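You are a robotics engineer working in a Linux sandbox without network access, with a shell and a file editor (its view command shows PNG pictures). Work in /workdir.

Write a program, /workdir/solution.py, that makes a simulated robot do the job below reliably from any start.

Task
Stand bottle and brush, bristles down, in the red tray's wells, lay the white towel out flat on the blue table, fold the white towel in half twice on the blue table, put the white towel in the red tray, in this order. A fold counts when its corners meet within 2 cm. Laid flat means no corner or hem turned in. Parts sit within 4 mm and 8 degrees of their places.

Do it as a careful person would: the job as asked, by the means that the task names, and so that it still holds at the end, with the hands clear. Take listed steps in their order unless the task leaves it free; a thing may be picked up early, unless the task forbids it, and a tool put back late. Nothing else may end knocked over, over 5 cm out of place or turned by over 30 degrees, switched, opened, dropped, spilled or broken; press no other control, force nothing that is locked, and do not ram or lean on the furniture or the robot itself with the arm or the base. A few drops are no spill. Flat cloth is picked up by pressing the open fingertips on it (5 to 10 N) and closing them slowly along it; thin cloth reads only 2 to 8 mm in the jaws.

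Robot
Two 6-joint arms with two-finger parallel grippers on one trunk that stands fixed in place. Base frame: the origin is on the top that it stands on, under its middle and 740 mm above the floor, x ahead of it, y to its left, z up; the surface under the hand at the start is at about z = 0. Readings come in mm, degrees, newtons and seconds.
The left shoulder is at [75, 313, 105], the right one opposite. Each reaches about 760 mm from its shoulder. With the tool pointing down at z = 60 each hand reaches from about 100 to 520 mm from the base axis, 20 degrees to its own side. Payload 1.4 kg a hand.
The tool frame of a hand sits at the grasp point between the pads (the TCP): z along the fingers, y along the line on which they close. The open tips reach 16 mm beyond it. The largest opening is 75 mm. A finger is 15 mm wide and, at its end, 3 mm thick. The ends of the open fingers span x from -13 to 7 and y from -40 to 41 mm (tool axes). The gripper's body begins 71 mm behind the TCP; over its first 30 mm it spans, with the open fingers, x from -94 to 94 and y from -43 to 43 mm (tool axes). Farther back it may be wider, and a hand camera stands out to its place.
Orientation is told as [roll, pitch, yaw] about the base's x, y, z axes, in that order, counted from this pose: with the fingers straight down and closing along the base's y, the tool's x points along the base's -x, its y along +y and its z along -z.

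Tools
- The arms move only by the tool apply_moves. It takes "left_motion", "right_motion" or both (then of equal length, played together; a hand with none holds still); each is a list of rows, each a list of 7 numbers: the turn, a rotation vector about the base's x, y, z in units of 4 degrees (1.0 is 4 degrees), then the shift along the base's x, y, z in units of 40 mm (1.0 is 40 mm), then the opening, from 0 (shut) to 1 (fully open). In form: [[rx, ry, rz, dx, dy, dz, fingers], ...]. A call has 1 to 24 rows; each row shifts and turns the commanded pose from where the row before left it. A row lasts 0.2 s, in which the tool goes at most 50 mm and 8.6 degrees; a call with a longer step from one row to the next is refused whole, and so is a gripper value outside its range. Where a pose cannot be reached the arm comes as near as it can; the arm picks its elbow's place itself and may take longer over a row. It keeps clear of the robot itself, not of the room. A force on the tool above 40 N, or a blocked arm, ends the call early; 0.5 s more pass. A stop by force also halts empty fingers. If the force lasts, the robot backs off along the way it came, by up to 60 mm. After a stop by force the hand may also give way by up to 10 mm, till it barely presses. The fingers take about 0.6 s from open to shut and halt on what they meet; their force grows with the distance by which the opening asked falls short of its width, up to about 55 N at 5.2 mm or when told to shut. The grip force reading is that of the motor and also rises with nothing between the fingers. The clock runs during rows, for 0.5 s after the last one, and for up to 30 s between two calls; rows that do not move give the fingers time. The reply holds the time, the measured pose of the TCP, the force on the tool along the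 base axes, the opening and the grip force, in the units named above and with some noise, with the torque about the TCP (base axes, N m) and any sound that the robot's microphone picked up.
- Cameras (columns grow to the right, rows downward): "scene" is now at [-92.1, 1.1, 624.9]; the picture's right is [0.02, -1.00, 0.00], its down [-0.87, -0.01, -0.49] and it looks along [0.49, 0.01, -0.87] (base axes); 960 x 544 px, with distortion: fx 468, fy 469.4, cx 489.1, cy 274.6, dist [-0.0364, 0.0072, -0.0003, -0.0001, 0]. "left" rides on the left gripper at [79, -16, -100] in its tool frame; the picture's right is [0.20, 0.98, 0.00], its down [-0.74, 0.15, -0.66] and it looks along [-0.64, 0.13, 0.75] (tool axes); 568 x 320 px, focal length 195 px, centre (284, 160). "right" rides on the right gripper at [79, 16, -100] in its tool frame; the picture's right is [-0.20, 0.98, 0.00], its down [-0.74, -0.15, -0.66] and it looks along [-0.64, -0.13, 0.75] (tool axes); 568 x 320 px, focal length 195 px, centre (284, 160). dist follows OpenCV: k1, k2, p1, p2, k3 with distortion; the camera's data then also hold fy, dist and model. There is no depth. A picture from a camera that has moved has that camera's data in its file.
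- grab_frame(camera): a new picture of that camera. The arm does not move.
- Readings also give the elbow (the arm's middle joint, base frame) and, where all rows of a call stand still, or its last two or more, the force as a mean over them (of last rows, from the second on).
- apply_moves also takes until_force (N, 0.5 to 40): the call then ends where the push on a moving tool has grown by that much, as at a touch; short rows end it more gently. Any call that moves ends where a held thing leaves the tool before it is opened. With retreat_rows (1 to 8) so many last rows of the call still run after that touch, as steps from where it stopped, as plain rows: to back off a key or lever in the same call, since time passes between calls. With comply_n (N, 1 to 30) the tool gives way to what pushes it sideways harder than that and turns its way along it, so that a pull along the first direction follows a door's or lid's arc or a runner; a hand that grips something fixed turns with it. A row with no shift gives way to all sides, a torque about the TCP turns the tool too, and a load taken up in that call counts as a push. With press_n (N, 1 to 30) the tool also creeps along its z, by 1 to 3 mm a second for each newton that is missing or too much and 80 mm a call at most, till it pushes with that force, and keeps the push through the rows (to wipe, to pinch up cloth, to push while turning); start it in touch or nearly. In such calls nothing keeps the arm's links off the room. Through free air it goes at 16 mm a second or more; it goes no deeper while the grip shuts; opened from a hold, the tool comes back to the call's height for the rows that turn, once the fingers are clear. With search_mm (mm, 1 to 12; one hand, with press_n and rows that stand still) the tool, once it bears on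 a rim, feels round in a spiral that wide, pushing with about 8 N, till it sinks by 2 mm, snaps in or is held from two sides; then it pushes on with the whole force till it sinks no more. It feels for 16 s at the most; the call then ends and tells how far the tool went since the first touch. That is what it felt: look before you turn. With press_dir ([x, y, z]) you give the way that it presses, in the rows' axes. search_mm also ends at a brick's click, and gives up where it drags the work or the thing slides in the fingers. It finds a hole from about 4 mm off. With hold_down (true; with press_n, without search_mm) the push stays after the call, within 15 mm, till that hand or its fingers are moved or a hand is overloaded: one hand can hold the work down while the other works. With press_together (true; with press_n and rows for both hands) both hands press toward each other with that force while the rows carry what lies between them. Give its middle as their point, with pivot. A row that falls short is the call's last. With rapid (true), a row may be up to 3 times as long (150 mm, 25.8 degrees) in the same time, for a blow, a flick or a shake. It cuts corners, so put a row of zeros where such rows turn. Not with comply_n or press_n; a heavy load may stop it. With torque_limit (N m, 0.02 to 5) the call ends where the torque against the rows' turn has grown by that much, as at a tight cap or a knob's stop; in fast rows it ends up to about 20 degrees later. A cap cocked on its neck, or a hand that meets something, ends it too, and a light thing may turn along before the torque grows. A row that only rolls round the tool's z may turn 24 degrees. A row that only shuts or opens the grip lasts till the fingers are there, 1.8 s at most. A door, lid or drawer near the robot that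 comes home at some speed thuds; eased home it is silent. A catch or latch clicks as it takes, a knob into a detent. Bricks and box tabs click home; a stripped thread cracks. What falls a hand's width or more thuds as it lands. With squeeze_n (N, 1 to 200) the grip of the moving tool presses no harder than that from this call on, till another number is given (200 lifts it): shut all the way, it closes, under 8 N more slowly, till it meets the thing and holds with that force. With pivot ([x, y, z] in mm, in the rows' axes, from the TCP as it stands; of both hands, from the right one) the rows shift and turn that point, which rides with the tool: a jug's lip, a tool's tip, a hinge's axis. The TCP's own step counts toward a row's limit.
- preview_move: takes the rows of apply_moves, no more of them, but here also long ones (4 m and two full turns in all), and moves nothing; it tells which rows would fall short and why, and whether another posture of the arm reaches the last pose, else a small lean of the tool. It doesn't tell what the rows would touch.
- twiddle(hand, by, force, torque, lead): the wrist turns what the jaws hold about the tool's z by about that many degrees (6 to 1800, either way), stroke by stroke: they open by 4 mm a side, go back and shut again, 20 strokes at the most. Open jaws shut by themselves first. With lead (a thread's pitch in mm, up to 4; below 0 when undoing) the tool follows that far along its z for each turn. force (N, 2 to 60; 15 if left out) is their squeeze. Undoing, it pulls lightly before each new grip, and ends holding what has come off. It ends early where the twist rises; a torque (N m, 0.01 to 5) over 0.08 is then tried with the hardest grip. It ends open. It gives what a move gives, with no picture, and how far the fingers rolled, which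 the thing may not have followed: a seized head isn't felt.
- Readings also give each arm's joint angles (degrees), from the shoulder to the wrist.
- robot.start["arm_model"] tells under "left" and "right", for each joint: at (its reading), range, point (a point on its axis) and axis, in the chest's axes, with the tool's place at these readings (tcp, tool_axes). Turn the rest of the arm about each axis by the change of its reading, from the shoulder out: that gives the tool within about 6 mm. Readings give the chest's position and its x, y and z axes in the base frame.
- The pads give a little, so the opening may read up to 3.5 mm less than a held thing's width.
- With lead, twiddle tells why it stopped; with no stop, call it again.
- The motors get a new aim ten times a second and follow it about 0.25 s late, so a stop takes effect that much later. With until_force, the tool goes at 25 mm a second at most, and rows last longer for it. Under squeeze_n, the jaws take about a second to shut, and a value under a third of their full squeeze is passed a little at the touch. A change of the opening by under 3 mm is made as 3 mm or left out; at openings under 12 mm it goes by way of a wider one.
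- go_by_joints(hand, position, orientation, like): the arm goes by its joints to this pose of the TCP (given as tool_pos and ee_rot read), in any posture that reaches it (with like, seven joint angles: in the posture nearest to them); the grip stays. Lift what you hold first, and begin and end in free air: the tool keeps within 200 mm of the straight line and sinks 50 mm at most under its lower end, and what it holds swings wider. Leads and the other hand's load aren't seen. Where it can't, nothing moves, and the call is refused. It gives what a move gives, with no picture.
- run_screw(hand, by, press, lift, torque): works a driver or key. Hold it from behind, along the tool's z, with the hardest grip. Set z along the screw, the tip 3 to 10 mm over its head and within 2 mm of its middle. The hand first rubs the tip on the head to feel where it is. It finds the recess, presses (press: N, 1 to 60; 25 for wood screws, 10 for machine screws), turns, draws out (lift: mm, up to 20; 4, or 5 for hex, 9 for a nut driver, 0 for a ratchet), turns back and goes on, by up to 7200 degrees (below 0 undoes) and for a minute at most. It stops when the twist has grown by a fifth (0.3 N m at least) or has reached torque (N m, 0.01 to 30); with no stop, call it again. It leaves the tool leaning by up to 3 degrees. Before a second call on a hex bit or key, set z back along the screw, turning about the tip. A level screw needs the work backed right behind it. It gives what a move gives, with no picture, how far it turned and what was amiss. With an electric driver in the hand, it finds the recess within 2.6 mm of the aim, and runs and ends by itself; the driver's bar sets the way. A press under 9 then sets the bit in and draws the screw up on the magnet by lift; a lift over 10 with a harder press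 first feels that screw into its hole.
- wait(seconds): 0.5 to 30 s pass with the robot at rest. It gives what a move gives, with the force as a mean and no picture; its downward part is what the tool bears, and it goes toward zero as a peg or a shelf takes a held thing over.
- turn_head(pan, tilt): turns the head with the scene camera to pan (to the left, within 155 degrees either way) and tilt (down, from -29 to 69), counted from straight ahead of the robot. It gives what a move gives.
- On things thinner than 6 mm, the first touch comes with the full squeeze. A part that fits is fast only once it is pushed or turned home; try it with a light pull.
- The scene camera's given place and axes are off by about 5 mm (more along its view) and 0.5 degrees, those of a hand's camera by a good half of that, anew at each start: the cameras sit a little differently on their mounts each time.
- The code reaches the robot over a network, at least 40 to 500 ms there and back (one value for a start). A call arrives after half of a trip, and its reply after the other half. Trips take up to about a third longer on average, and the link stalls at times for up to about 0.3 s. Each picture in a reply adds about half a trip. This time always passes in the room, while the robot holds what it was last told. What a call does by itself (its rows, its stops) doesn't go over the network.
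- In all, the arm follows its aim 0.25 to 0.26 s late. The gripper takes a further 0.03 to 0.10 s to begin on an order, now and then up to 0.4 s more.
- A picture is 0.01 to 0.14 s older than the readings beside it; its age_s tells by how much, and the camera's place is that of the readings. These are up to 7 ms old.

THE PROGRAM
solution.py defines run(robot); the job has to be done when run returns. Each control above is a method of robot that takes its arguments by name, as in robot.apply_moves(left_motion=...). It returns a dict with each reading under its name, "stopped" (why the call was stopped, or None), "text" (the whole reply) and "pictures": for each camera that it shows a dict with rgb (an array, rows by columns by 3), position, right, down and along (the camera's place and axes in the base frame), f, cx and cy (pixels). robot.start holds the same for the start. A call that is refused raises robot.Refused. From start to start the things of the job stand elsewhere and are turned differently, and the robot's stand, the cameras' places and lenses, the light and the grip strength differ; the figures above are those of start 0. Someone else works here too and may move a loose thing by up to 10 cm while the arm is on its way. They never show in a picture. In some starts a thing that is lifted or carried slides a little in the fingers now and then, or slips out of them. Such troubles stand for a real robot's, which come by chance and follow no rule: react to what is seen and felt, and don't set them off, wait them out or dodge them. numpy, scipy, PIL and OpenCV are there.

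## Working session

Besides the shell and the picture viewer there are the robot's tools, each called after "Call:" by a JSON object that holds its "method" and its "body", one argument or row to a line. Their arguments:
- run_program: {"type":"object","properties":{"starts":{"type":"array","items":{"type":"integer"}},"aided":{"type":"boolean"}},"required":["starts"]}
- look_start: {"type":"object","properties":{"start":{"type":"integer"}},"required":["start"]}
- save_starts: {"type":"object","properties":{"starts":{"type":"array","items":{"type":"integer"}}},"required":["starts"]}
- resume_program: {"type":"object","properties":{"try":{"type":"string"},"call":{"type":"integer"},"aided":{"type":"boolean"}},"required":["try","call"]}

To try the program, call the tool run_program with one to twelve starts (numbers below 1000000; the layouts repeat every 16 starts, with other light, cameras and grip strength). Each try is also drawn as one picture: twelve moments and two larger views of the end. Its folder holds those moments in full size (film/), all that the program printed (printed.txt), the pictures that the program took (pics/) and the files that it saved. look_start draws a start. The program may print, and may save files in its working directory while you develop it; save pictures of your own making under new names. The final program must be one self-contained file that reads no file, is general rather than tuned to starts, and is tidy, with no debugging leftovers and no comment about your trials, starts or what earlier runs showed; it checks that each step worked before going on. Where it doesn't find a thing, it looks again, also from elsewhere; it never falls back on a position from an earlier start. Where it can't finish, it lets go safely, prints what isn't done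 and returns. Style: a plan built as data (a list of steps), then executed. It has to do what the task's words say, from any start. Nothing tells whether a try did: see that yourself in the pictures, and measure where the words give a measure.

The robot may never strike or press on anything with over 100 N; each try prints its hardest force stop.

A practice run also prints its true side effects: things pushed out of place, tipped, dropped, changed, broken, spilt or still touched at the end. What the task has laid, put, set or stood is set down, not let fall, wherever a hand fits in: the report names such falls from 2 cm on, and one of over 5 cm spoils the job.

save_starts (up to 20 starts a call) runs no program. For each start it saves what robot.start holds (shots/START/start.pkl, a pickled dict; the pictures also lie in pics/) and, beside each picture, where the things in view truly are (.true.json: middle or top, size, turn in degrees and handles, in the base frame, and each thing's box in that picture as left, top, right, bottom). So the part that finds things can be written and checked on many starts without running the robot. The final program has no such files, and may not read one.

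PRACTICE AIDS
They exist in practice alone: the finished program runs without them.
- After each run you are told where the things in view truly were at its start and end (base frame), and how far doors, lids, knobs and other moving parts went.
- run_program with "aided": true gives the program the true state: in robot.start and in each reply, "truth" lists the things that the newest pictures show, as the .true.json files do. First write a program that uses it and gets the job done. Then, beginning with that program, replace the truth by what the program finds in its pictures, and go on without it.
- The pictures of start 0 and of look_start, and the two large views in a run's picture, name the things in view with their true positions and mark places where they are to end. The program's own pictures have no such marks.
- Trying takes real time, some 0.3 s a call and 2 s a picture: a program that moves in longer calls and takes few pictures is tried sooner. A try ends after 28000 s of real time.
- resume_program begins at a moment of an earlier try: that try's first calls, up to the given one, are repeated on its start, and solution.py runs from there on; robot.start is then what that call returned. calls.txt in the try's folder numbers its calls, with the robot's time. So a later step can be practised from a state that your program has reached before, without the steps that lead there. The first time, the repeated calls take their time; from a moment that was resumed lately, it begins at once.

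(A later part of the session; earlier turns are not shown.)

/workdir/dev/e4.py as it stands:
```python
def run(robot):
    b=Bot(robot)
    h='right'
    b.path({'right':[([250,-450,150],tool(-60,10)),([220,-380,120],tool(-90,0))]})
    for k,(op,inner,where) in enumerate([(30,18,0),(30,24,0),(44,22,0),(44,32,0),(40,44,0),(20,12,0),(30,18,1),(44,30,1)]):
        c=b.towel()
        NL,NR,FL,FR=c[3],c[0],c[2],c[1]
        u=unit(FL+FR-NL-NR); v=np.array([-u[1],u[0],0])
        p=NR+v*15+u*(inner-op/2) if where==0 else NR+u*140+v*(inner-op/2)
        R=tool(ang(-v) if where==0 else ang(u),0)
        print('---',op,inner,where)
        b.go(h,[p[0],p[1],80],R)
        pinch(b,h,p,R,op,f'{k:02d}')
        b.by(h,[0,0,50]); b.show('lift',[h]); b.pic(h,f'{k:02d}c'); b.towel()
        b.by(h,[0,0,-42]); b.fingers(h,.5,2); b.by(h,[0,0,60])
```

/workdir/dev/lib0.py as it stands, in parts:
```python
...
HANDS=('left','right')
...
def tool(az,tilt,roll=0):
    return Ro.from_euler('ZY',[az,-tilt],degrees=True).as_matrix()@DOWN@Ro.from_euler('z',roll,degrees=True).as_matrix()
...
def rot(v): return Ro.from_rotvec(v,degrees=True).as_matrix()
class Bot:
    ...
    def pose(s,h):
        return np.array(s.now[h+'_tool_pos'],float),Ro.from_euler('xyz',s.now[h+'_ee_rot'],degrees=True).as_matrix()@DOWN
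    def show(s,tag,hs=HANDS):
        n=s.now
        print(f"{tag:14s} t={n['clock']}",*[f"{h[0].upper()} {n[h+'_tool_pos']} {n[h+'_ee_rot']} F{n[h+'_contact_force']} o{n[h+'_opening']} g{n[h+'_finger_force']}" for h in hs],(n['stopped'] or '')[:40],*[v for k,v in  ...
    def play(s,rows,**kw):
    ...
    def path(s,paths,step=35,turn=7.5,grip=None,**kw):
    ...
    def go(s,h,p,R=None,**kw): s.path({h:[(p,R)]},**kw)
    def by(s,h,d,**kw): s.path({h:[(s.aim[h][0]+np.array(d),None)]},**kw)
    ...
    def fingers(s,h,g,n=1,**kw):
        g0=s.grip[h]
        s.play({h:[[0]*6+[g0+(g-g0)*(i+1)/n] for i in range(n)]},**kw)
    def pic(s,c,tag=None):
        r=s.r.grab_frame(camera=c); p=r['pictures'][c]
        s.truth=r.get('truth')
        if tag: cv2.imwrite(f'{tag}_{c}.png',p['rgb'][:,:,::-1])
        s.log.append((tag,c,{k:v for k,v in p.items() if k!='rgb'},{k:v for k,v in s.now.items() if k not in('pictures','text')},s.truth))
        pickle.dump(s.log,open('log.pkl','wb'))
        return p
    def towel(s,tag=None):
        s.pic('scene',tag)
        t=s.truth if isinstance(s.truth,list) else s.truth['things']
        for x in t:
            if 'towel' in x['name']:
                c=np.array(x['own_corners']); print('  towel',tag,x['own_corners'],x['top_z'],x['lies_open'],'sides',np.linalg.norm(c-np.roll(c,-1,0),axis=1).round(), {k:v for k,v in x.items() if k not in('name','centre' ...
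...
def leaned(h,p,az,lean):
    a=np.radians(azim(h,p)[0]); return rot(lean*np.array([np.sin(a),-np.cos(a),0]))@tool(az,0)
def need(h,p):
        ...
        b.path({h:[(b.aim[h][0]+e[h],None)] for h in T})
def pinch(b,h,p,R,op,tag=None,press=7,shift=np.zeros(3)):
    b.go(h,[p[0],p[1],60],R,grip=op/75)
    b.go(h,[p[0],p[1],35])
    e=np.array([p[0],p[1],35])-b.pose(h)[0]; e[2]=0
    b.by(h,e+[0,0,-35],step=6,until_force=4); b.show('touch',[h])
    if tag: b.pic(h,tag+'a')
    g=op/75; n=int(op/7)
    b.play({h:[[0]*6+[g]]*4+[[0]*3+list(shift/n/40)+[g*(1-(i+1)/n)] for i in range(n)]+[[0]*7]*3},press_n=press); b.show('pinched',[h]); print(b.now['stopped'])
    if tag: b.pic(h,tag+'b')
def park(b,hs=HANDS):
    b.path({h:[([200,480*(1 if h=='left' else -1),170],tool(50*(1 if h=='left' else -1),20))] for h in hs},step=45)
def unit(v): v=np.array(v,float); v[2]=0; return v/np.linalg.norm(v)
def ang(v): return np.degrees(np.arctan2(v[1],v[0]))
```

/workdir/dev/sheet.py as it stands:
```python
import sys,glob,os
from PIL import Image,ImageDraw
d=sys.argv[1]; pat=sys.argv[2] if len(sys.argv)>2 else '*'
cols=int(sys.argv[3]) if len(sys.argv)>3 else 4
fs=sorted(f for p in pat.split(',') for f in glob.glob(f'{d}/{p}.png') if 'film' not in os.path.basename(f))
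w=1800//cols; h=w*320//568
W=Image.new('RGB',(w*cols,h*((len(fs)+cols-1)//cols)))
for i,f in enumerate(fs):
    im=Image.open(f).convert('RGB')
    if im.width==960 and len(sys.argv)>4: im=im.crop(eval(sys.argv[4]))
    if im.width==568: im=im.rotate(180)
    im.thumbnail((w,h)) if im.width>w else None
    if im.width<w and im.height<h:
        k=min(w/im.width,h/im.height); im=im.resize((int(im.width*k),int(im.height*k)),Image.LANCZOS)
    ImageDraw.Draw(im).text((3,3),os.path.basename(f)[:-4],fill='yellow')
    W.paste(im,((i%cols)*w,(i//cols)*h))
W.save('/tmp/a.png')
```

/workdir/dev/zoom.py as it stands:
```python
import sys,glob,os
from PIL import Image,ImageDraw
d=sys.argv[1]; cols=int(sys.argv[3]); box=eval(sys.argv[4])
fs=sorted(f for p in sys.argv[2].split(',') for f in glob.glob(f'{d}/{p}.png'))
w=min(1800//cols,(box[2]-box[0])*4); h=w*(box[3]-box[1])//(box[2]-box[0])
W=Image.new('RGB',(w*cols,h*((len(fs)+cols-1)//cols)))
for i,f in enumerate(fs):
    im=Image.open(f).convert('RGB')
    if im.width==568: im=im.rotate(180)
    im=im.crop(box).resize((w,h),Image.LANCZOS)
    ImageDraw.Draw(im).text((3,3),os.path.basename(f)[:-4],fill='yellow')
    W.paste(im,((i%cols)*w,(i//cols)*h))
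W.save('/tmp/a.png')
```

Call:
{"method": "resume_program", "body": {
  "try": "004_start0",
  "call": 38,
  "aided": true
}}

```text
start 0: the program ran to its end; ended at 125 s after 51 calls; force stops 0; side effects: none; picture: runs/007_start0/film.png
truly, at the start (base frame, mm): green spotter bottle middle [471.0, 396.0, 62.0], turned 180.0 degrees; tamping brush middle [511.0, 201.0, 53.0], turned -144.0 degrees; white towel middle [343.0, -215.0, 9.0], its own corners [[350.0, -307.0, 9.0], [555.0, -96.0, 18.0], [234.0, -71.0, 3.0], [179.0, -355.0, 3.0]], 67% lying open; blue table top [265.0, 10.0, 0.0], turned -90.0 degrees; red tray top [265.0, 168.0, 4.0], turned 90.0 degrees; red tray middle [265.0, 200.0, 18.0], turned 90.0 degrees; red carpet disc middle [291.0, -570.0, 24.0], turned 90.0 degrees; blue carpet disc middle [237.0, -570.0, 24.0], turned 90.0 degrees; clear press plate middle [255.0, 830.0, 20.0], turned 90.0 degrees; disc stand middle [210.0, -570.0, 9.0], turned 90.0 degrees; clear press plate middle [165.0, 830.0, 20.0], turned 90.0 degrees; green carpet disc middle [183.0, -570.0, 24.0], turned 90.0 degrees; plate board middle [165.0, 830.0, 9.0], turned 90.0 degrees; collecting vial middle [300.0, -665.0, 28.0], turned 90.0 degrees; yellow carpet disc middle [129.0, -570.0, 24.0], turned 90.0 degrees; collecting vial middle [248.0, -665.0, 28.0], turned 90.0 degrees
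truly, at the end (base frame, mm): green spotter bottle middle [471.0, 396.0, 62.0], turned 180.0 degrees; tamping brush middle [511.0, 201.0, 53.0], turned -144.0 degrees; white towel middle [409.0, -121.0, 12.0], its own corners [[461.0, -10.0, 27.0], [499.0, -169.0, 3.0], [473.0, 2.0, 9.0], [477.0, -18.0, 23.0]], 31% lying open; blue table top [265.0, 10.0, 0.0], turned -90.0 degrees; red tray top [265.0, 168.0, 4.0], turned 90.0 degrees; green carpet disc middle [183.0, -570.0, 24.0], turned 90.0 degrees; blue carpet disc middle [237.0, -570.0, 24.0], turned 90.0 degrees; yellow carpet disc middle [129.0, -570.0, 24.0], turned 90.0 degrees; disc stand middle [210.0, -570.0, 9.0], turned 90.0 degrees; red carpet disc middle [291.0, -570.0, 24.0], turned 90.0 degrees; collecting vial middle [196.0, -665.0, 28.0], turned 90.0 degrees; collecting vial middle [144.0, -665.0, 28.0], turned 90.0 degrees; collecting vial middle [248.0, -665.0, 28.0], turned 90.0 degrees; collecting vial middle [300.0, -665.0, 28.0], turned 90.0 degrees; red tray middle [265.0, 200.0, 18.0], turned 90.0 degrees; white extractor lid middle [65.0, -745.0, 21.0], turned 90.0 degrees
, 121.0]] 137.0 0.58 sides [181. 407. 181. 397.] {}
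03             t=77.9 L [421.8, -25.5, 91.7] [14.0, -13.1, -90.8] F[-0.4, -0.3, 0.8] o3.7 g55.2 R [427.9, -391.8, 77.6] [2.0, -0.9, -89.0] F[-3.8, 0.9, -0.6] o4.8 g7.5 
  towel 03 [[428.0, -401.0, 63.0], [487.0, -405.0, 6.0], [474.0, 2.0, 9.0], [423.0, -19.0, 70.0]] 88.0 0.53 sides [ 82. 407.  82. 382.] {}
04             t=81.1 L [456.7, -24.1, 31.8] [14.0, -12.0, -90.4] F[-6.5, 5.1, -0.7] o3.7 g55.6 R [464.0, -388.6, 23.0] [1.9, -0.8, -89.0] F[-3.7, 0.5, -0.9] o4.8 g6.8 
  towel 04 [[464.0, -398.0, 8.0], [493.0, -402.0, 3.0], [480.0, 1.0, 9.0], [458.0, -17.0, 11.0]] 34.0 0.51 sides [ 30. 403.  28. 381.] {}
05             t=88.8 L [456.1, -25.0, 32.3] [14.0, -12.2, -90.5] F[0.5, -0.5, 1.5] o26.9 g0.0 R [463.9, -389.1, 23.6] [1.9, -0.7, -89.1] F[-0.5, 1.8, 0.1] o25.8 g0.1 
  towel 05 [[455.0, -398.0, 8.0], [482.0, -403.0, 3.0], [470.0, 0.0, 12.0], [459.0, -19.0, 31.0]] 32.0 0.52 sides [ 28. 403.  29. 380.] {}
06             t=90.7 L [463.3, -26.5, 94.5] [20.8, -16.4, -92.9] F[4.5, -4.7, 1.9] o26.9 g0.0 R [468.6, -389.3, 80.6] [5.2, -1.8, -89.9] F[-2.3, 0.0, -1.3] o25.8 g0.1 
  towel 06 [[480.0, -396.0, 22.0], [483.0, -406.0, 3.0], [473.0, 2.0, 10.0], [476.0, -18.0, 27.0]] 27.0 0.52 sides [ 22. 408.  26. 378.] {}
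  towel 07 [[480.0, -396.0, 22.0], [483.0, -406.0, 3.0], [473.0, 2.0, 10.0], [476.0, -18.0, 27.0]] 27.0 0.52 sides [ 22. 408.  26. 378.] {}
touch          t=103.4 R [410.5, -392.4, 23.6] [-1.1, -0.9, 0.6] F[-2.5, 0.4, -0.2] o43.9 g0.1 stopped in row 4 (right hand): the force
pinched        t=107.0 R [412.4, -381.1, 20.4] [-2.3, -1.3, 0.6] F[2.5, -2.3, 8.8] o4.8 g7.1 
None
09             t=111.2 R [404.0, -199.3, 170.9] [5.1, -13.7, 0.8] F[-1.3, -1.5, -2.4] o2.7 g54.7 
  towel 09 [[467.0, -219.0, 173.0], [497.0, -211.0, 3.0], [472.0, 2.0, 9.0], [475.0, -19.0, 27.0]] 176.0 0.38 sides [173. 215.  28. 248.] {}
10             t=116.7 R [401.2, -27.3, 29.2] [3.2, -1.4, 1.2] F[-3.9, -3.7, 0.9] o2.7 g55.7 
  towel 10 [[463.0, -15.0, 36.0], [499.0, -168.0, 3.0], [472.0, 6.0, 9.0], [476.0, -14.0, 25.0]] 40.0 0.31 sides [161. 176.  26.  17.] {}
11             t=120.5 R [403.4, -24.1, 84.2] [3.7, -2.2, 1.2] F[-6.3, -5.5, -2.2] o29.6 g0.1 
  towel 11 [[461.0, -10.0, 27.0], [499.0, -169.0, 3.0], [473.0, 2.0, 9.0], [477.0, -18.0, 23.0]] 37.0 0.31 sides [165. 173.  25.  18.] {}
  towel 12 [[461.0, -10.0, 27.0], [499.0, -169.0, 3.0], [473.0, 2.0, 9.0], [477.0, -18.0, 23.0]] 37.0 0.31 sides [165. 173.  25.  18.] {}
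```

```bash
cd /workdir/runs/007*; head -14 printed.txt | cut -c1-200; python3 ../../dev/sheet.py . '*' 5 '(430,60,860,360)'
```

```text
  towel 00 [[198.0, -422.0, 3.0], [486.0, -404.0, 6.0], [482.0, -9.0, 10.0], [194.0, -1.0, 3.0]] 13.0 0.97 sides [289. 395. 288. 421.] {}
touch          t=59.3 L [204.0, -14.6, 24.0] [0.2, -0.3, -89.3] F[-1.6, 2.7, 1.3] o40.5 g0.1 stopped in row 6 (left hand): the force 
pinched        t=62.8 L [213.2, -14.6, 21.3] [-0.4, -0.6, -89.0] F[-3.4, 2.0, 8.7] o5.8 g7.4 
None
touch          t=67.4 R [205.3, -408.9, 19.3] [-0.3, -1.7, -88.6] F[1.1, -1.0, -0.1] o40.5 g0.1 stopped in row 6 (right hand): the force
pinched        t=71.1 R [220.7, -407.9, 18.1] [-0.1, -1.0, -88.4] F[-4.8, 0.6, 8.8] o4.8 g6.8 
None
02             t=74.2 L [333.9, -19.5, 141.6] [7.8, -10.0, -89.8] F[-4.2, 4.8, -2.7] o5.4 g6.0 R [343.2, -398.8, 131.2] [2.4, -1.5, -89.1] F[-3.9, 1.1, -1.8] o4.8 g6.6 
  towel 02 [[343.0, -409.0, 116.0], [487.0, -405.0, 6.0], [474.0, 2.0, 9.0], [333.0, -12.0, 121.0]] 137.0 0.58 sides [181. 407. 181. 397.] {}
03             t=77.9 L [421.8, -25.5, 91.7] [14.0, -13.1, -90.8] F[-0.4, -0.3, 0.8] o3.7 g55.2 R [427.9, -391.8, 77.6] [2.0, -0.9, -89.0] F[-3.8, 0.9, -0.6] o4.8 g7.5 
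  towel 03 [[428.0, -401.0, 63.0], [487.0, -405.0, 6.0], [474.0, 2.0, 9.0], [423.0, -19.0, 70.0]] 88.0 0.53 sides [ 82. 407.  82. 382.] {}
04             t=81.1 L [456.7, -24.1, 31.8] [14.0, -12.0, -90.4] F[-6.5, 5.1, -0.7] o3.7 g55.6 R [464.0, -388.6, 23.0] [1.9, -0.8, -89.0] F[-3.7, 0.5, -0.9] o4.8 g6.8 
  towel 04 [[464.0, -398.0, 8.0], [493.0, -402.0, 3.0], [480.0, 1.0, 9.0], [458.0, -17.0, 11.0]] 34.0 0.51 sides [ 30. 403.  28. 381.] {}
05             t=88.8 L [456.1, -25.0, 32.3] [14.0, -12.2, -90.5] F[0.5, -0.5, 1.5] o26.9 g0.0 R [463.9, -389.1, 23.6] [1.9, -0.7, -89.1] F[-0.5, 1.8, 0.1] o25.8 g0.1 
```

View /tmp/a.png

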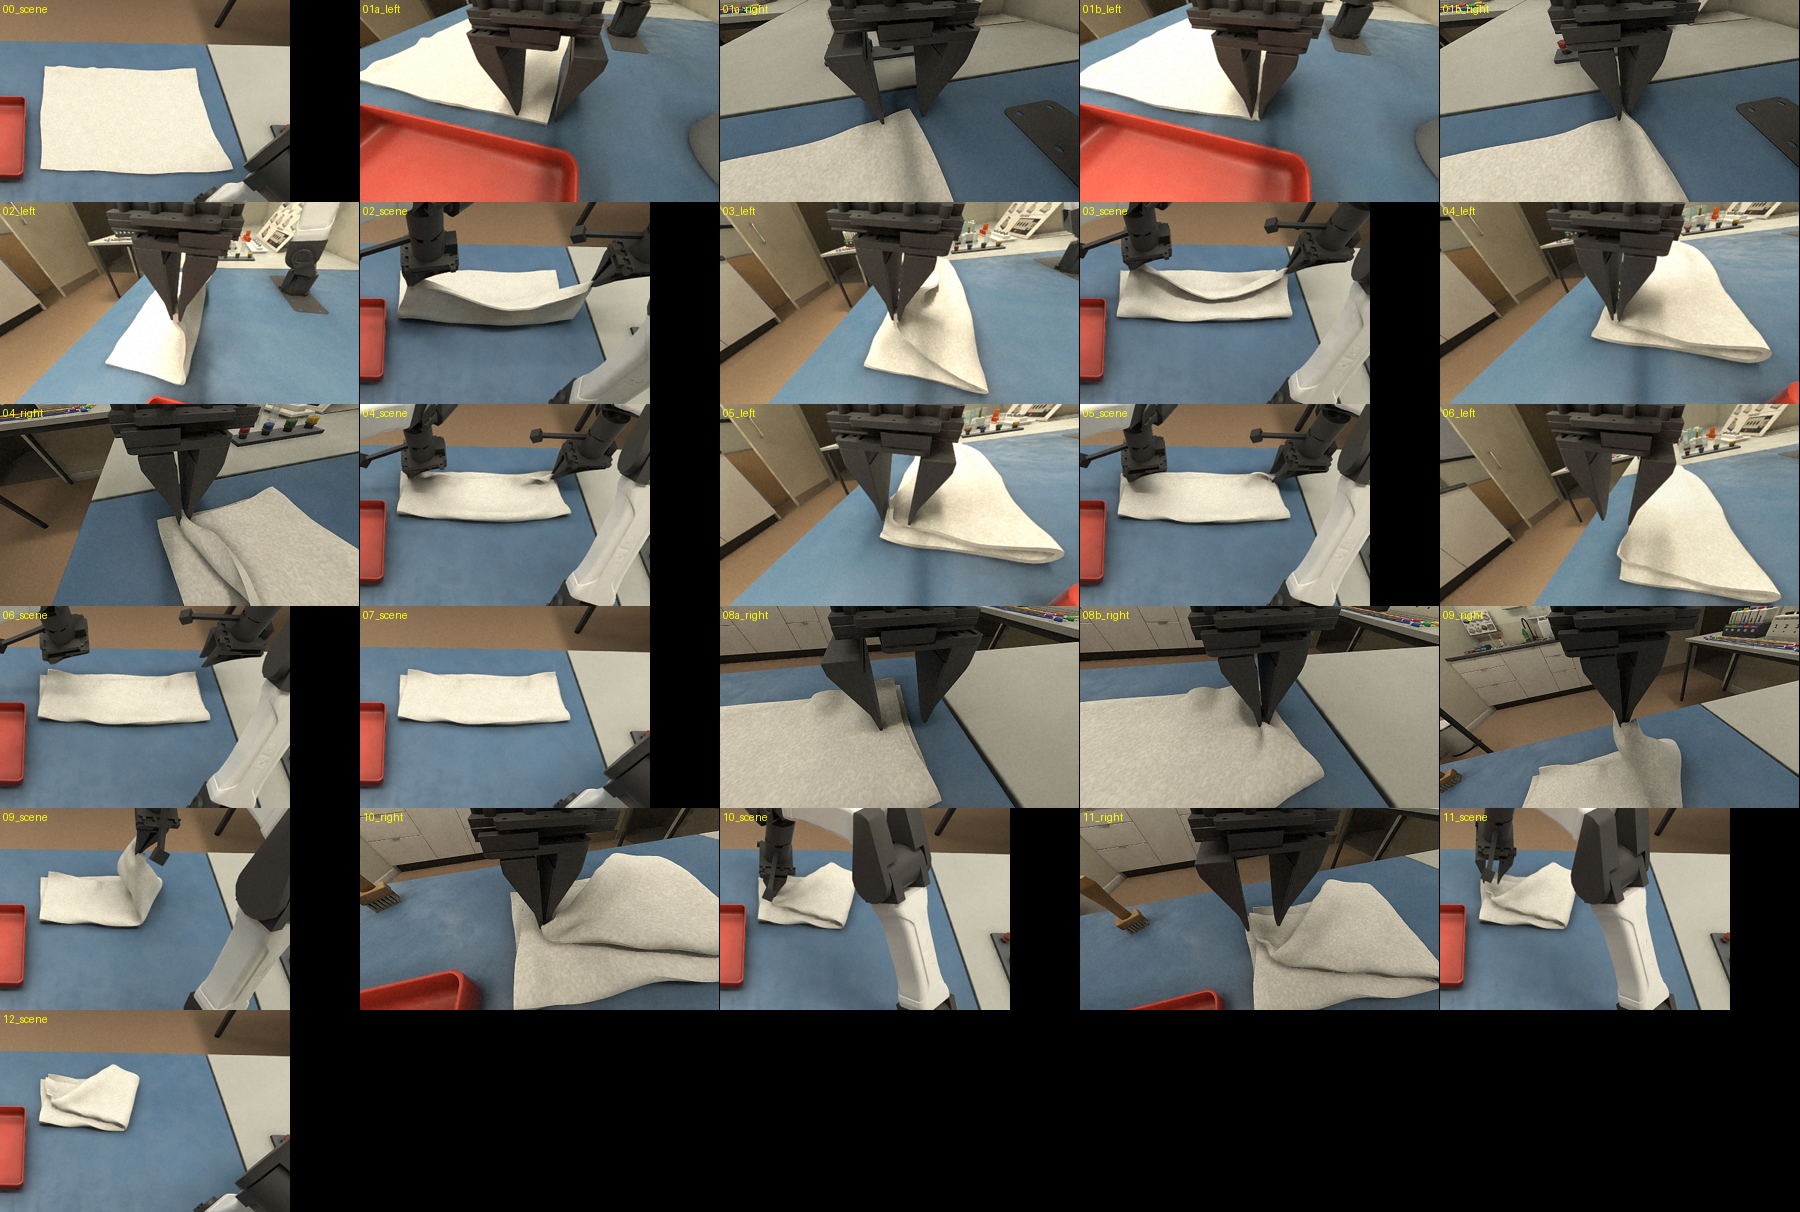

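```bash
cd /workdir; python3 - <<'E'
s=open('dev/lib0.py').read()
a=s.index('def pinch'); z=s.index('def park')
s=s[:a]+'''def pinch(b,h,p,R,op,tag=None,press=7,shift=np.zeros(3),n=None,top=36,**kw):
    b.go(h,[p[0],p[1],65],R,grip=op/75)
    b.go(h,[p[0],p[1],top])
    e=np.array([p[0],p[1],top])-b.pose(h)[0]; e[2]=0
    b.by(h,e+[0,0,-top],step=6,until_force=4); b.show('touch',[h])
    if tag: b.pic(h,tag+'a')
    g=op/75; n=n or int(op/12)
    b.play({h:[[0]*6+[g]]*4+[[0]*3+list(shift/n/40)+[g*(1-(i+1)/n)] for i in range(n)]+[[0]*7]*3},press_n=press,press_dir=[0,0,-1],**kw); b.show('pinched',[h])
    if b.now['stopped']: print(b.now['stopped'])
    if tag: b.pic(h,tag+'b')
def both(b,ws,**k): b.path({h:[w[h] for w in ws] for h in ws[0]},**k)
def ori(h,p,az): return (np.array(p,float),leaned(h,p,az,need(h,p)+3))
'''+s[z:]
open('dev/lib0.py','w').write(s)
E
cat > dev/e5.py <<'E'
def run(robot):
    b=Bot(robot)
    c=b.towel('00')
    u=unit(c[1]-c[2]); v=np.array([u[1],-u[0],0])
    park(b,['right'])
    b.go('left',[250,300,170],tool(0,20)); b.go('left',[250,0,130],tool(-20,10))
    w=unit(c[3]-c[2]); u2=np.array([-w[1],w[0],0])
    pinch(b,'left',c[2]+u2*13+w*6,tool(ang(u2),0),40,'01',shift=w*18)
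    b.path({'left':[ori('left',b.aim['left'][0]+[0,10,60],ang(u2)),ori('left',[260,70,130],-30)]},step=20)
    c=b.towel('02')
    u=unit(c[1]-b.pose('left')[0]); v=np.array([u[1],-u[0],0])
    b.go('right',[450,-250,150],tool(10,25))
    pinch(b,'right',c[1]-u*16+v*8,tool(ang(u)+10,25),44,'03',shift=v*15)
    b.by('right',[0,0,30]); b.show('lifted')
    S={h:b.pose(h)[0] for h in HANDS}
    m0=(S['left']+S['right'])/2; d=S['right']-S['left']; w0=np.linalg.norm(d[:2]); a0=ang(d)
    m1=np.array([490,-208,335]); W=385
    def way(m,a,w,t=1):
        e=np.array([np.cos(np.radians(a)),np.sin(np.radians(a)),0])*w/2+[0,0,d[2]/2*(1-t)]
        return {'left':ori('left',m-e,-30-60*t),'right':ori('right',m+e,(a0+10)*(1-t)-90*t)}
    both(b,[way(m0+(m1-m0)*[t,t,t**.7],a0+(-90-a0)*t,w0+(W-w0)*t,t) for t in np.linspace(0,1,9)[1:]],step=25); b.show('hang'); b.towel('04')
    both(b,[way(np.array([510,-208,305]),-90,W)]+[way(np.array([510-305*t,-208,305-280*t]),-90,W) for t in (.25,.5,.75,1)],step=20); b.show('lay'); b.towel('05'); b.pic('left','05'); b.pic('right','05')
    b.play({h:[[0]*6+[.5]]*2 for h in HANDS})
    b.path({h:[(b.aim[h][0]+[0,0,80],None)] for h in HANDS})
    c=b.towel('06')
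    NL,NR,FL,FR=c[2],c[1],c[3],c[0]
    u=unit(FL+FR-NL-NR); v=np.array([-u[1],u[0],0])
    P={'left':NL+u*6-v*15,'right':NR+u*6+v*15}
    for h in HANDS:
        pinch(b,h,P[h],tool(ang(-v),0),40,'07',shift=u*18)
    S={h:b.pose(h)[0] for h in HANDS}
    dd=(FL+FR-NL-NR)/2; dd[2]=0
    def way(t,z):
        return {h:ori(h,np.r_[(S[h]+(dd-u*38)*t)[:2],z],ang(-v)) for h in HANDS}
    def look(tag): b.show(tag); b.towel(tag); b.pic('left',tag)
    both(b,[way(.1,65),way(.3,115),way(.5,140),way(.7,120),way(.85,85)],step=18); look('08')
    both(b,[way(.95,50),way(1,28)],step=10); look('09'); b.pic('right','09')
    b.play({h:[[0]*6+[.5]]*2 for h in HANDS})
    b.path({h:[ori(h,b.aim[h][0]+[0,0,70],-90)] for h in HANDS}); look('10')
    park(b); c=b.towel('11')
E
cat dev/lib0.py dev/e5.py > solution.py
```

```text
(no output)
```

Call:
{"method": "run_program", "body": {
  "starts": [0],
  "aided": true
}}

```text
start 0: the program ran to its end; ended at 76 s after 54 calls; force stops 0; side effects: none; picture: runs/008_start0/film.png
truly, at the start (base frame, mm): green spotter bottle middle [471.0, 396.0, 62.0], turned 180.0 degrees; tamping brush middle [511.0, 201.0, 53.0], turned -144.0 degrees; white towel middle [343.0, -215.0, 9.0], its own corners [[350.0, -307.0, 9.0], [555.0, -96.0, 18.0], [234.0, -71.0, 3.0], [179.0, -355.0, 3.0]], 67% lying open; blue table top [265.0, 10.0, 0.0], turned -90.0 degrees; red tray top [265.0, 168.0, 4.0], turned 90.0 degrees; red tray middle [265.0, 200.0, 18.0], turned 90.0 degrees; red carpet disc middle [291.0, -570.0, 24.0], turned 90.0 degrees; blue carpet disc middle [237.0, -570.0, 24.0], turned 90.0 degrees; clear press plate middle [255.0, 830.0, 20.0], turned 90.0 degrees; disc stand middle [210.0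, -570.0, 9.0], turned 90.0 degrees; clear press plate middle [165.0, 830.0, 20.0], turned 90.0 degrees; green carpet disc middle [183.0, -570.0, 24.0], turned 90.0 degrees; plate board middle [165.0, 830.0, 9.0], turned 90.0 degrees; collecting vial middle [300.0, -665.0, 28.0], turned 90.0 degrees; yellow carpet disc middle [129.0, -570.0, 24.0], turned 90.0 degrees; collecting vial middle [248.0, -665.0, 28.0], turned 90.0 degrees
truly, at the end (base frame, mm): green spotter bottle middle [471.0, 396.0, 62.0], turned 180.0 degrees; tamping brush middle [511.0, 201.0, 53.0], turned -144.0 degrees; white towel middle [451.0, -101.0, 12.0], its own corners [[414.0, -155.0, 15.0], [610.0, -124.0, 2.0], [283.0, -12.0, 7.0], [523.0, -42.0, 32.0]], 45% lying open; blue table top [265.0, 10.0, 0.0], turned -90.0 degrees; red tray top [265.0, 174.0, 4.0], turned 90.0 degrees; green carpet disc middle [183.0, -570.0, 24.0], turned 90.0 degrees; blue carpet disc middle [237.0, -570.0, 24.0], turned 90.0 degrees; yellow carpet disc middle [129.0, -570.0, 24.0], turned 90.0 degrees; disc stand middle [210.0, -570.0, 9.0], turned 90.0 degrees; red carpet disc middle [291.0, -570.0, 24.0], turned 90.0 degrees; collecting vial middle [196.0, -665.0, 28.0], turned 90.0 degrees; collecting vial middle [248.0, -665.0, 28.0], turned 90.0 degrees; collecting vial middle [144.0, -665.0, 28.0], turned 90.0 degrees; collecting vial middle [300.0, -665.0, 28.0], turned 90.0 degrees; red tray middle [265.0, 207.0, 18.0], turned 90.0 degrees; white extractor lid middle [65.0, -745.0, 21.0], turned 90.0 degrees
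R [547.8, -121.6, 32.7] [-0.5, -24.3, -18.7] F[-3.4, -1.4, 0.3] o0.0 g32.7 
hang           t=35.0 L [483.8, -24.1, 313.7] [59.5, -33.0, -108.5] F[0.6, -0.8, 1.9] o1.7 g54.4 R [486.4, -405.3, 317.6] [49.7, -10.2, -93.0] F[4.9, -1.6, 4.6] o0.0 g32.3 
  towel 04 [[404.0, -158.0, 20.0], [610.0, -124.0, 2.0], [501.0, -24.0, 289.0], [556.0, -47.0, 16.0]] 308.0 0.31 sides [210. 323. 279. 188.] {}
lay            t=40.1 L [288.9, -24.3, 79.5] [3.8, -3.7, -90.0] F[1.6, -1.3, 0.9] o0.0 g34.9 R [282.3, -404.4, 86.3] [1.8, 0.7, -89.4] F[2.2, -1.0, 0.3] o0.0 g32.3 stopped in row 20 (left hand): the held 
  towel 05 [[414.0, -155.0, 15.0], [610.0, -124.0, 2.0], [282.0, -16.0, 7.0], [523.0, -42.0, 32.0]] 42.0 0.45 sides [199. 345. 244. 158.] {}
  towel 06 [[414.0, -155.0, 15.0], [610.0, -124.0, 2.0], [282.0, -16.0, 7.0], [523.0, -42.0, 32.0]] 42.0 0.45 sides [199. 345. 244. 158.] {}
touch          t=49.5 L [274.8, -28.8, 20.4] [0.5, 0.1, -141.4] F[-1.5, 3.5, -0.8] o41.1 g0.1 stopped in row 6 (left hand): the force 
pinched        t=52.6 L [280.8, -36.3, 19.5] [-0.4, 0.4, -141.5] F[-2.9, 2.6, 6.8] o0.0 g41.5 
touch          t=57.7 R [463.3, -252.8, 81.5] [-0.4, 0.9, -116.8] F[1.1, 0.2, -0.6] o41.1 g0.1 stopped in row 2 (right hand): the force
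pinched        t=60.8 R [476.5, -266.1, 71.0] [1.2, 1.7, -116.8] F[0.3, 0.6, 2.2] o0.0 g42.1 
08             t=62.1 L [279.8, -34.9, 23.2] [-0.5, 0.5, -141.5] F[1.4, -1.2, -1.7] o0.0 g41.5 R [476.5, -267.9, 69.1] [0.8, 1.6, -118.8] F[-1.1, 0.2, 1.8] o0.0 g41.9  row 1 (row 1: joint 6 at its end (1 is at the shoulder); short by 2.0 mm and 4.0 degrees)
  towel 08 [[414.0, -155.0, 15.0], [610.0, -124.0, 2.0], [283.0, -14.0, 9.0], [523.0, -42.0, 32.0]] 42.0 0.45 sides [199. 345. 243. 158.] {}
09             t=65.1 L [280.0, -36.3, 18.4] [1.9, 0.9, -141.4] F[-1.8, -0.6, 19.8] o0.0 g41.7 R [476.9, -268.0, 14.3] [-0.7, 0.8, -118.9] F[0.6, 0.1, 2.8] o0.0 g42.1 
  towel 09 [[414.0, -155.0, 15.0], [610.0, -124.0, 2.0], [283.0, -15.0, 7.0], [523.0, -42.0, 32.0]] 42.0 0.45 sides [199. 345. 243. 158.] {}
10             t=70.3 L [279.0, -35.8, 42.9] [0.3, -3.4, -90.6] F[-3.6, 5.2, -1.6] o38.1 g0.0 R [474.5, -269.9, 76.5] [3.4, -3.0, -68.4] F[-3.5, -0.6, -1.2] o38.1 g0.0 
  towel 10 [[414.0, -155.0, 15.0], [610.0, -124.0, 2.0], [283.0, -11.0, 10.0], [523.0, -42.0, 32.0]] 42.0 0.45 sides [199. 346. 243. 158.] {}
  towel 11 [[414.0, -155.0, 15.0], [610.0, -124.0, 2.0], [283.0, -12.0, 7.0], [523.0, -42.0, 32.0]] 42.0 0.45 sides [199. 346. 243. 158.] {}
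```

```bash
cd /workdir/runs/008*; head -12 printed.txt | cut -c1-200; tail -1 calls.txt; python3 ../../dev/sheet.py . '*' 6 '(400,60,830,360)'
```

```text
  towel 00 [[350.0, -307.0, 9.0], [555.0, -96.0, 18.0], [234.0, -71.0, 3.0], [179.0, -355.0, 3.0]] 42.0 0.67 sides [294. 322. 289. 178.] {}
touch          t=11.5 L [246.9, -78.7, 24.8] [-0.6, -0.8, -11.0] F[-1.6, 2.9, -1.0] o40.1 g0.1 stopped in row 6 (left hand): the force 
pinched        t=14.6 L [241.6, -93.5, 23.3] [-0.7, -0.1, -11.0] F[0.3, 0.6, 7.2] o2.0 g54.8 
  towel 02 [[327.0, -253.0, 9.0], [575.0, -110.0, 9.0], [248.0, 73.0, 81.0], [106.0, -153.0, 3.0]] 91.0 0.79 sides [286. 382. 278. 243.] {}
touch          t=25.8 R [556.1, -111.7, 29.3] [-0.6, -23.4, -18.1] F[0.2, 0.9, 0.1] o43.9 g0.1 stopped in row 2 (right hand): the force
pinched        t=28.9 R [555.6, -117.5, 19.2] [1.1, -26.0, -19.3] F[4.7, 2.2, 6.2] o0.0 g32.5 
lifted         t=30.2 L [260.1, 61.0, 105.3] [-0.8, -2.7, -29.7] F[0.0, -0.6, 1.3] o1.7 g54.8 R [547.8, -121.6, 32.7] [-0.5, -24.3, -18.7] F[-3.4, -1.4, 0.3] o0.0 g32.7 
hang           t=35.0 L [483.8, -24.1, 313.7] [59.5, -33.0, -108.5] F[0.6, -0.8, 1.9] o1.7 g54.4 R [486.4, -405.3, 317.6] [49.7, -10.2, -93.0] F[4.9, -1.6, 4.6] o0.0 g32.3 
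  towel 04 [[404.0, -158.0, 20.0], [610.0, -124.0, 2.0], [501.0, -24.0, 289.0], [556.0, -47.0, 16.0]] 308.0 0.31 sides [210. 323. 279. 188.] {}
lay            t=40.1 L [288.9, -24.3, 79.5] [3.8, -3.7, -90.0] F[1.6, -1.3, 0.9] o0.0 g34.9 R [282.3, -404.4, 86.3] [1.8, 0.7, -89.4] F[2.2, -1.0, 0.3] o0.0 g32.3 stopped in row 20 (left hand): the h
  towel 05 [[414.0, -155.0, 15.0], [610.0, -124.0, 2.0], [282.0, -16.0, 7.0], [523.0, -42.0, 32.0]] 42.0 0.45 sides [199. 345. 244. 158.] {}
  towel 06 [[414.0, -155.0, 15.0], [610.0, -124.0, 2.0], [282.0, -16.0, 7.0], [523.0, -42.0, 32.0]] 42.0 0.45 sides [199. 345. 244. 158.] {}
54 75.8 s grab_frame
```

View /tmp/a.png

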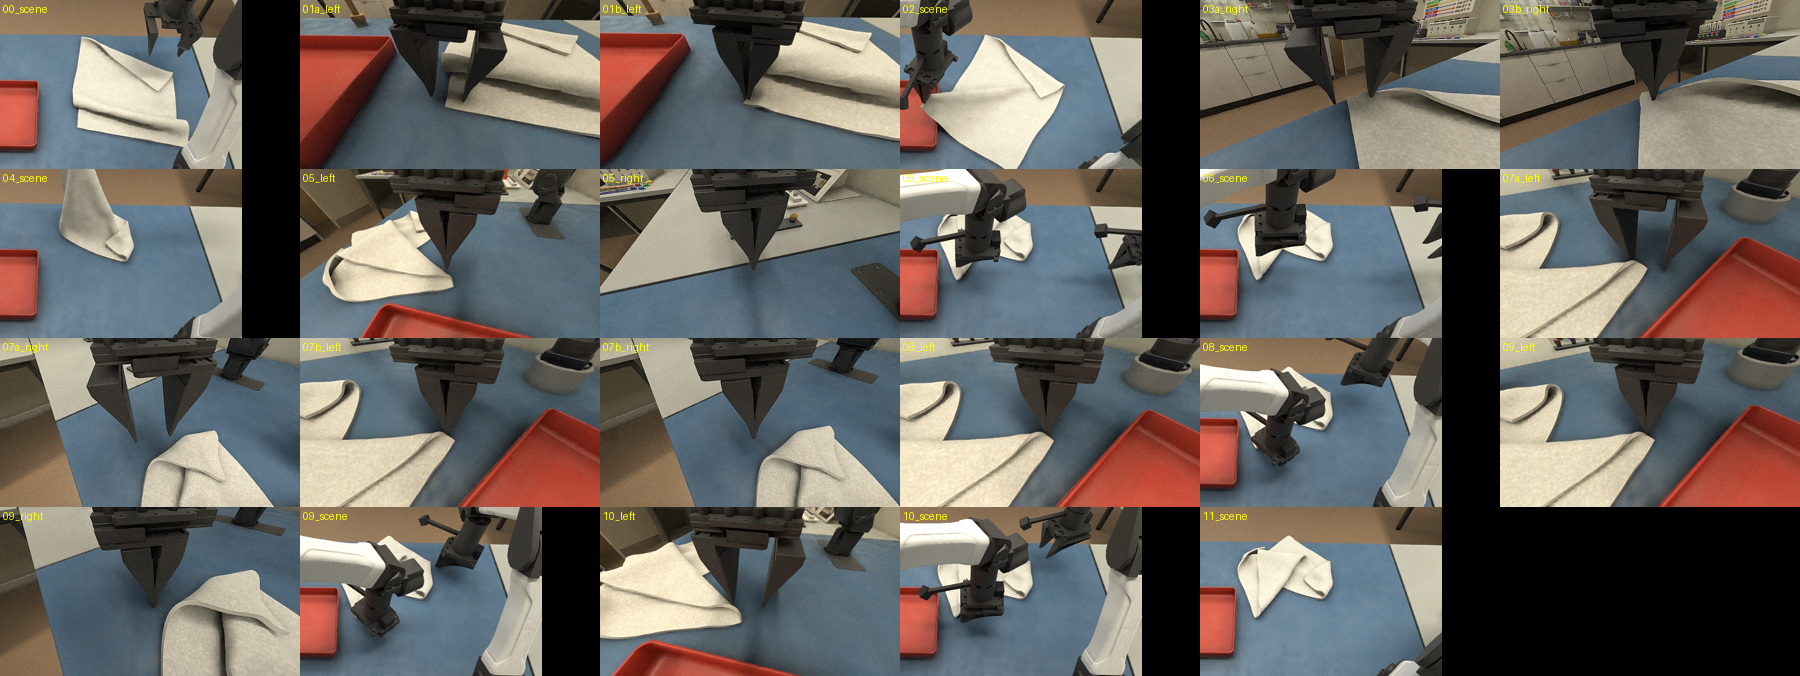

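```bash
cd /workdir; grep -n "" runs/007_start0/calls.txt | sed -n 66,78p; cat >> dev/lib0.py <<'E'
def edge_pinch(b,h,e,v,az,op,inner,phi,mode,tag,press=7,n=None):
    axis=np.cross([0,0,-1.],v)
    R=rot(axis*phi)@tool(az,0)
    w=R[:,1]*np.sign(R[:,1]@v)
    p=e+v*(inner-op/2*(w@v))-R[:,2]*16
    pinch(b,h,p,R,op,tag,shift=v*op/2*mode,press=press,n=n,top=38+op/2*np.sin(np.radians(phi)))
E
cat > dev/e6.py <<'E'
def run(robot):
    b=Bot(robot); h='right'
    b.go(h,[380,-420,120],tool(0,10))
    for k,(op,inner,phi,mode,n) in enumerate([(50,32,12,.9,6),(50,32,12,0,6),(50,32,22,.9,6),(56,44,10,.9,7),(50,56,0,.9,6),(44,24,15,.9,5)]):
        c=b.towel()
        A=(c[0]+c[1])/2; Bq=(c[2]+c[3])/2
        v=unit(Bq-A); u=np.array([v[1],-v[0],0])
        print('---',op,inner,phi,mode)
        edge_pinch(b,h,A-u*72,v,ang(u),op,inner,phi,mode,f'{k:02d}',n=n)
        s=b.aim[h][0].copy(); s[2]=30
        b.go(h,s+v*25+[0,0,90],tool(ang(u),5),step=20); b.show('lift',[h]); b.pic(h,f'{k:02d}c'); b.towel()
        b.go(h,s-v*8,tool(ang(u),0),step=20); b.fingers(h,.6,2); b.by(h,-v*25+[0,0,10]); b.by(h,[0,0,50]); b.pic(h,f'{k:02d}d')
E
cat dev/lib0.py dev/e6.py > solution.py
```

```text
66:66 90.7 s apply_moves
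67:67 90.9 s grab_frame
68:68 91.3 s grab_frame
69:69 96.2 s apply_moves
70:70 96.4 s grab_frame
71:71 99.0 s apply_moves
72:72 100.7 s apply_moves
73:73 101.7 s apply_moves
74:74 103.4 s apply_moves
75:75 103.6 s grab_frame
76:76 107.0 s apply_moves
77:77 107.3 s grab_frame
78:78 111.2 s apply_moves
```

Call:
{"method": "resume_program", "body": {
  "try": "007_start0",
  "call": 70,
  "aided": true
}}

```text
start 0: the program ran to its end; ended at 210 s after 91 calls; force stops 0; side effects: none; picture: runs/009_start0/film.png
truly, at the start (base frame, mm): green spotter bottle middle [471.0, 396.0, 62.0], turned 180.0 degrees; tamping brush middle [511.0, 201.0, 53.0], turned -144.0 degrees; white towel middle [343.0, -215.0, 9.0], its own corners [[350.0, -307.0, 9.0], [555.0, -96.0, 18.0], [234.0, -71.0, 3.0], [179.0, -355.0, 3.0]], 67% lying open; blue table top [265.0, 10.0, 0.0], turned -90.0 degrees; red tray top [265.0, 168.0, 4.0], turned 90.0 degrees; red tray middle [265.0, 200.0, 18.0], turned 90.0 degrees; red carpet disc middle [291.0, -570.0, 24.0], turned 90.0 degrees; blue carpet disc middle [237.0, -570.0, 24.0], turned 90.0 degrees; clear press plate middle [255.0, 830.0, 20.0], turned 90.0 degrees; disc stand middle [210.0, -570.0, 9.0], turned 90.0 degrees; clear press plate middle [165.0, 830.0, 20.0], turned 90.0 degrees; green carpet disc middle [183.0, -570.0, 24.0], turned 90.0 degrees; plate board middle [165.0, 830.0, 9.0], turned 90.0 degrees; collecting vial middle [300.0, -665.0, 28.0], turned 90.0 degrees; yellow carpet disc middle [129.0, -570.0, 24.0], turned 90.0 degrees; collecting vial middle [248.0, -665.0, 28.0], turned 90.0 degrees
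truly, at the end (base frame, mm): green spotter bottle middle [471.0, 396.0, 62.0], turned 180.0 degrees; tamping brush middle [511.0, 201.0, 53.0], turned -144.0 degrees; white towel middle [395.0, -316.0, 7.0], its own corners [[445.0, -535.0, 6.0], [444.0, -525.0, 3.0], [472.0, -107.0, 9.0], [475.0, -126.0, 25.0]], 52% lying open; blue table top [265.0, 10.0, 0.0], turned -90.0 degrees; red tray top [265.0, 168.0, 4.0], turned 90.0 degrees; red carpet disc middle [291.0, -570.0, 24.0], turned 90.0 degrees; blue carpet disc middle [237.0, -570.0, 24.0], turned 90.0 degrees; collecting vial middle [300.0, -665.0, 28.0], turned 90.0 degrees; disc stand middle [210.0, -570.0, 9.0], turned 90.0 degrees; green carpet disc middle [183.0, -570.0, 24.0], turned 90.0 degrees; collecting vial middle [248.0, -665.0, 28.0], turned 90.0 degrees; collecting vial middle [196.0, -665.0, 28.0], turned 90.0 degrees; yellow carpet disc middle [129.0, -570.0, 24.0], turned 90.0 degrees; collecting vial middle [144.0, -665.0, 28.0], turned 90.0 degrees; red tray middle [265.0, 200.0, 18.0], turned 90.0 degrees; clear press plate middle [165.0, 830.0, 20.0], turned 90.0 degrees
, 12.0], [469.0, -441.0, 3.0], [471.0, -22.0, 9.0], [475.0, -42.0, 26.0]] 26.0 0.52 sides [ 11. 419.  27. 404.] {}
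--- 50 32 22 0.9
touch          t=143.5 R [393.3, -441.3, 25.6] [20.7, 0.6, -0.6] F[-3.9, 2.2, -0.5] o50.0 g0.1 stopped in row 4 (right hand): the force
pinched        t=147.2 R [396.4, -425.8, 23.3] [20.6, -0.6, -1.0] F[2.8, -3.6, 8.5] o2.7 g25.9 
lift           t=149.3 R [393.6, -394.4, 98.8] [1.5, -2.9, -0.6] F[-0.6, -1.3, -2.2] o2.4 g25.3 
  towel None [[463.0, -418.0, 90.0], [468.0, -461.0, 3.0], [471.0, -47.0, 9.0], [474.0, -66.0, 25.0]] 93.0 0.5 sides [ 97. 414.  25. 358.] {}
  towel None [[450.0, -512.0, 7.0], [465.0, -501.0, 3.0], [473.0, -81.0, 9.0], [476.0, -101.0, 25.0]] 25.0 0.53 sides [ 19. 420.  26. 412.] {}
--- 56 44 10 0.9
touch          t=160.1 R [385.5, -485.3, 22.0] [10.0, 0.6, -2.0] F[-3.6, 1.9, -1.0] o56.4 g0.1 stopped in row 5 (right hand): the force
pinched        t=164.0 R [385.3, -468.1, 23.1] [9.5, 0.2, -2.5] F[2.5, -4.0, 8.0] o4.8 g55.2 
lift           t=166.3 R [384.7, -432.6, 96.0] [2.8, -3.2, -2.4] F[-0.4, -0.3, -1.7] o4.8 g54.9 
  towel None [[446.0, -459.0, 92.0], [427.0, -476.0, 69.0], [473.0, -94.0, 9.0], [475.0, -113.0, 25.0]] 100.0 0.47 sides [ 34. 389.  25. 354.] {}
  towel None [[450.0, -521.0, 8.0], [462.0, -513.0, 3.0], [473.0, -94.0, 9.0], [475.0, -113.0, 25.0]] 25.0 0.53 sides [ 15. 419.  25. 409.] {}
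--- 50 56 0 0.9
touch          t=181.3 R [385.1, -476.6, 24.4] [0.9, 0.4, -2.2] F[0.7, -0.8, 1.2] o49.6 g0.1 stopped in row 4 (right hand): the force
pinched        t=185.0 R [386.0, -465.9, 22.6] [-1.6, 0.4, -2.4] F[0.8, -2.6, 9.2] o8.5 g35.1 
lift           t=187.4 R [384.9, -431.1, 95.6] [2.1, -3.2, -2.5] F[0.7, 0.4, -1.4] o8.2 g33.3 
  towel None [[450.0, -461.0, 76.0], [462.0, -463.0, 68.0], [472.0, -106.0, 9.0], [475.0, -126.0, 25.0]] 101.0 0.45 sides [ 15. 362.  26. 340.] {}
  towel None [[457.0, -509.0, 6.0], [443.0, -511.0, 3.0], [472.0, -106.0, 9.0], [475.0, -125.0, 25.0]] 30.0 0.51 sides [ 14. 406.  25. 385.] {}
--- 44 24 15 0.9
touch          t=198.3 R [379.5, -495.8, 24.3] [17.2, 0.0, -3.0] F[-2.8, 1.3, -0.2] o44.9 g0.1 stopped in row 4 (right hand): the force
pinched        t=201.8 R [379.7, -479.1, 24.8] [17.5, -0.8, -3.6] F[3.1, -2.6, 8.4] o6.8 g42.1 
lift           t=204.0 R [382.3, -448.9, 97.4] [1.3, -3.6, -3.3] F[2.7, -1.6, 0.7] o6.5 g40.5 
  towel None [[421.0, -502.0, 74.0], [425.0, -490.0, 15.0], [472.0, -106.0, 9.0], [475.0, -125.0, 25.0]] 99.0 0.46 sides [ 60. 387.  25. 384.] {}
```

```bash
cd /workdir/runs/009*; grep -v "^touch" printed.txt | cut -c1-125 | head -14; python3 ../../dev/zoom.py . '*_right' 8 '(204,110,384,290)'
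```

```text
  towel None [[480.0, -396.0, 22.0], [483.0, -406.0, 3.0], [473.0, 2.0, 10.0], [476.0, -18.0, 27.0]] 27.0 0.52 sides [ 22. 40
--- 50 32 12 0.9
pinched        t=107.5 R [409.3, -381.6, 20.0] [11.2, -1.1, 0.4] F[1.8, -3.3, 9.0] o6.5 g16.0 
lift           t=109.9 R [407.0, -348.1, 97.1] [1.7, -3.3, 1.1] F[0.4, 0.1, -1.0] o4.4 g54.5 
  towel None [[477.0, -359.0, 100.0], [460.0, -394.0, 73.0], [473.0, 1.0, 9.0], [476.0, -20.0, 27.0]] 104.0 0.47 sides [ 47. 
  towel None [[470.0, -420.0, 16.0], [474.0, -418.0, 3.0], [473.0, 0.0, 9.0], [476.0, -20.0, 26.0]] 26.0 0.53 sides [ 14. 418
--- 50 32 12 0
pinched        t=130.1 R [399.3, -406.2, 19.6] [13.0, 0.3, -0.3] F[1.0, -1.9, 8.7] o7.1 g14.7 
lift           t=132.5 R [397.8, -383.1, 94.3] [0.3, -3.5, 0.0] F[-0.9, -0.3, -1.8] o5.8 g8.1 
  towel None [[455.0, -413.0, 84.0], [449.0, -424.0, 54.0], [473.0, -15.0, 8.0], [476.0, -35.0, 25.0]] 97.0 0.48 sides [ 33. 
  towel None [[464.0, -446.0, 12.0], [469.0, -441.0, 3.0], [471.0, -22.0, 9.0], [475.0, -42.0, 26.0]] 26.0 0.52 sides [ 11. 4
--- 50 32 22 0.9
pinched        t=147.2 R [396.4, -425.8, 23.3] [20.6, -0.6, -1.0] F[2.8, -3.6, 8.5] o2.7 g25.9 
lift           t=149.3 R [393.6, -394.4, 98.8] [1.5, -2.9, -0.6] F[-0.6, -1.3, -2.2] o2.4 g25.3 
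```

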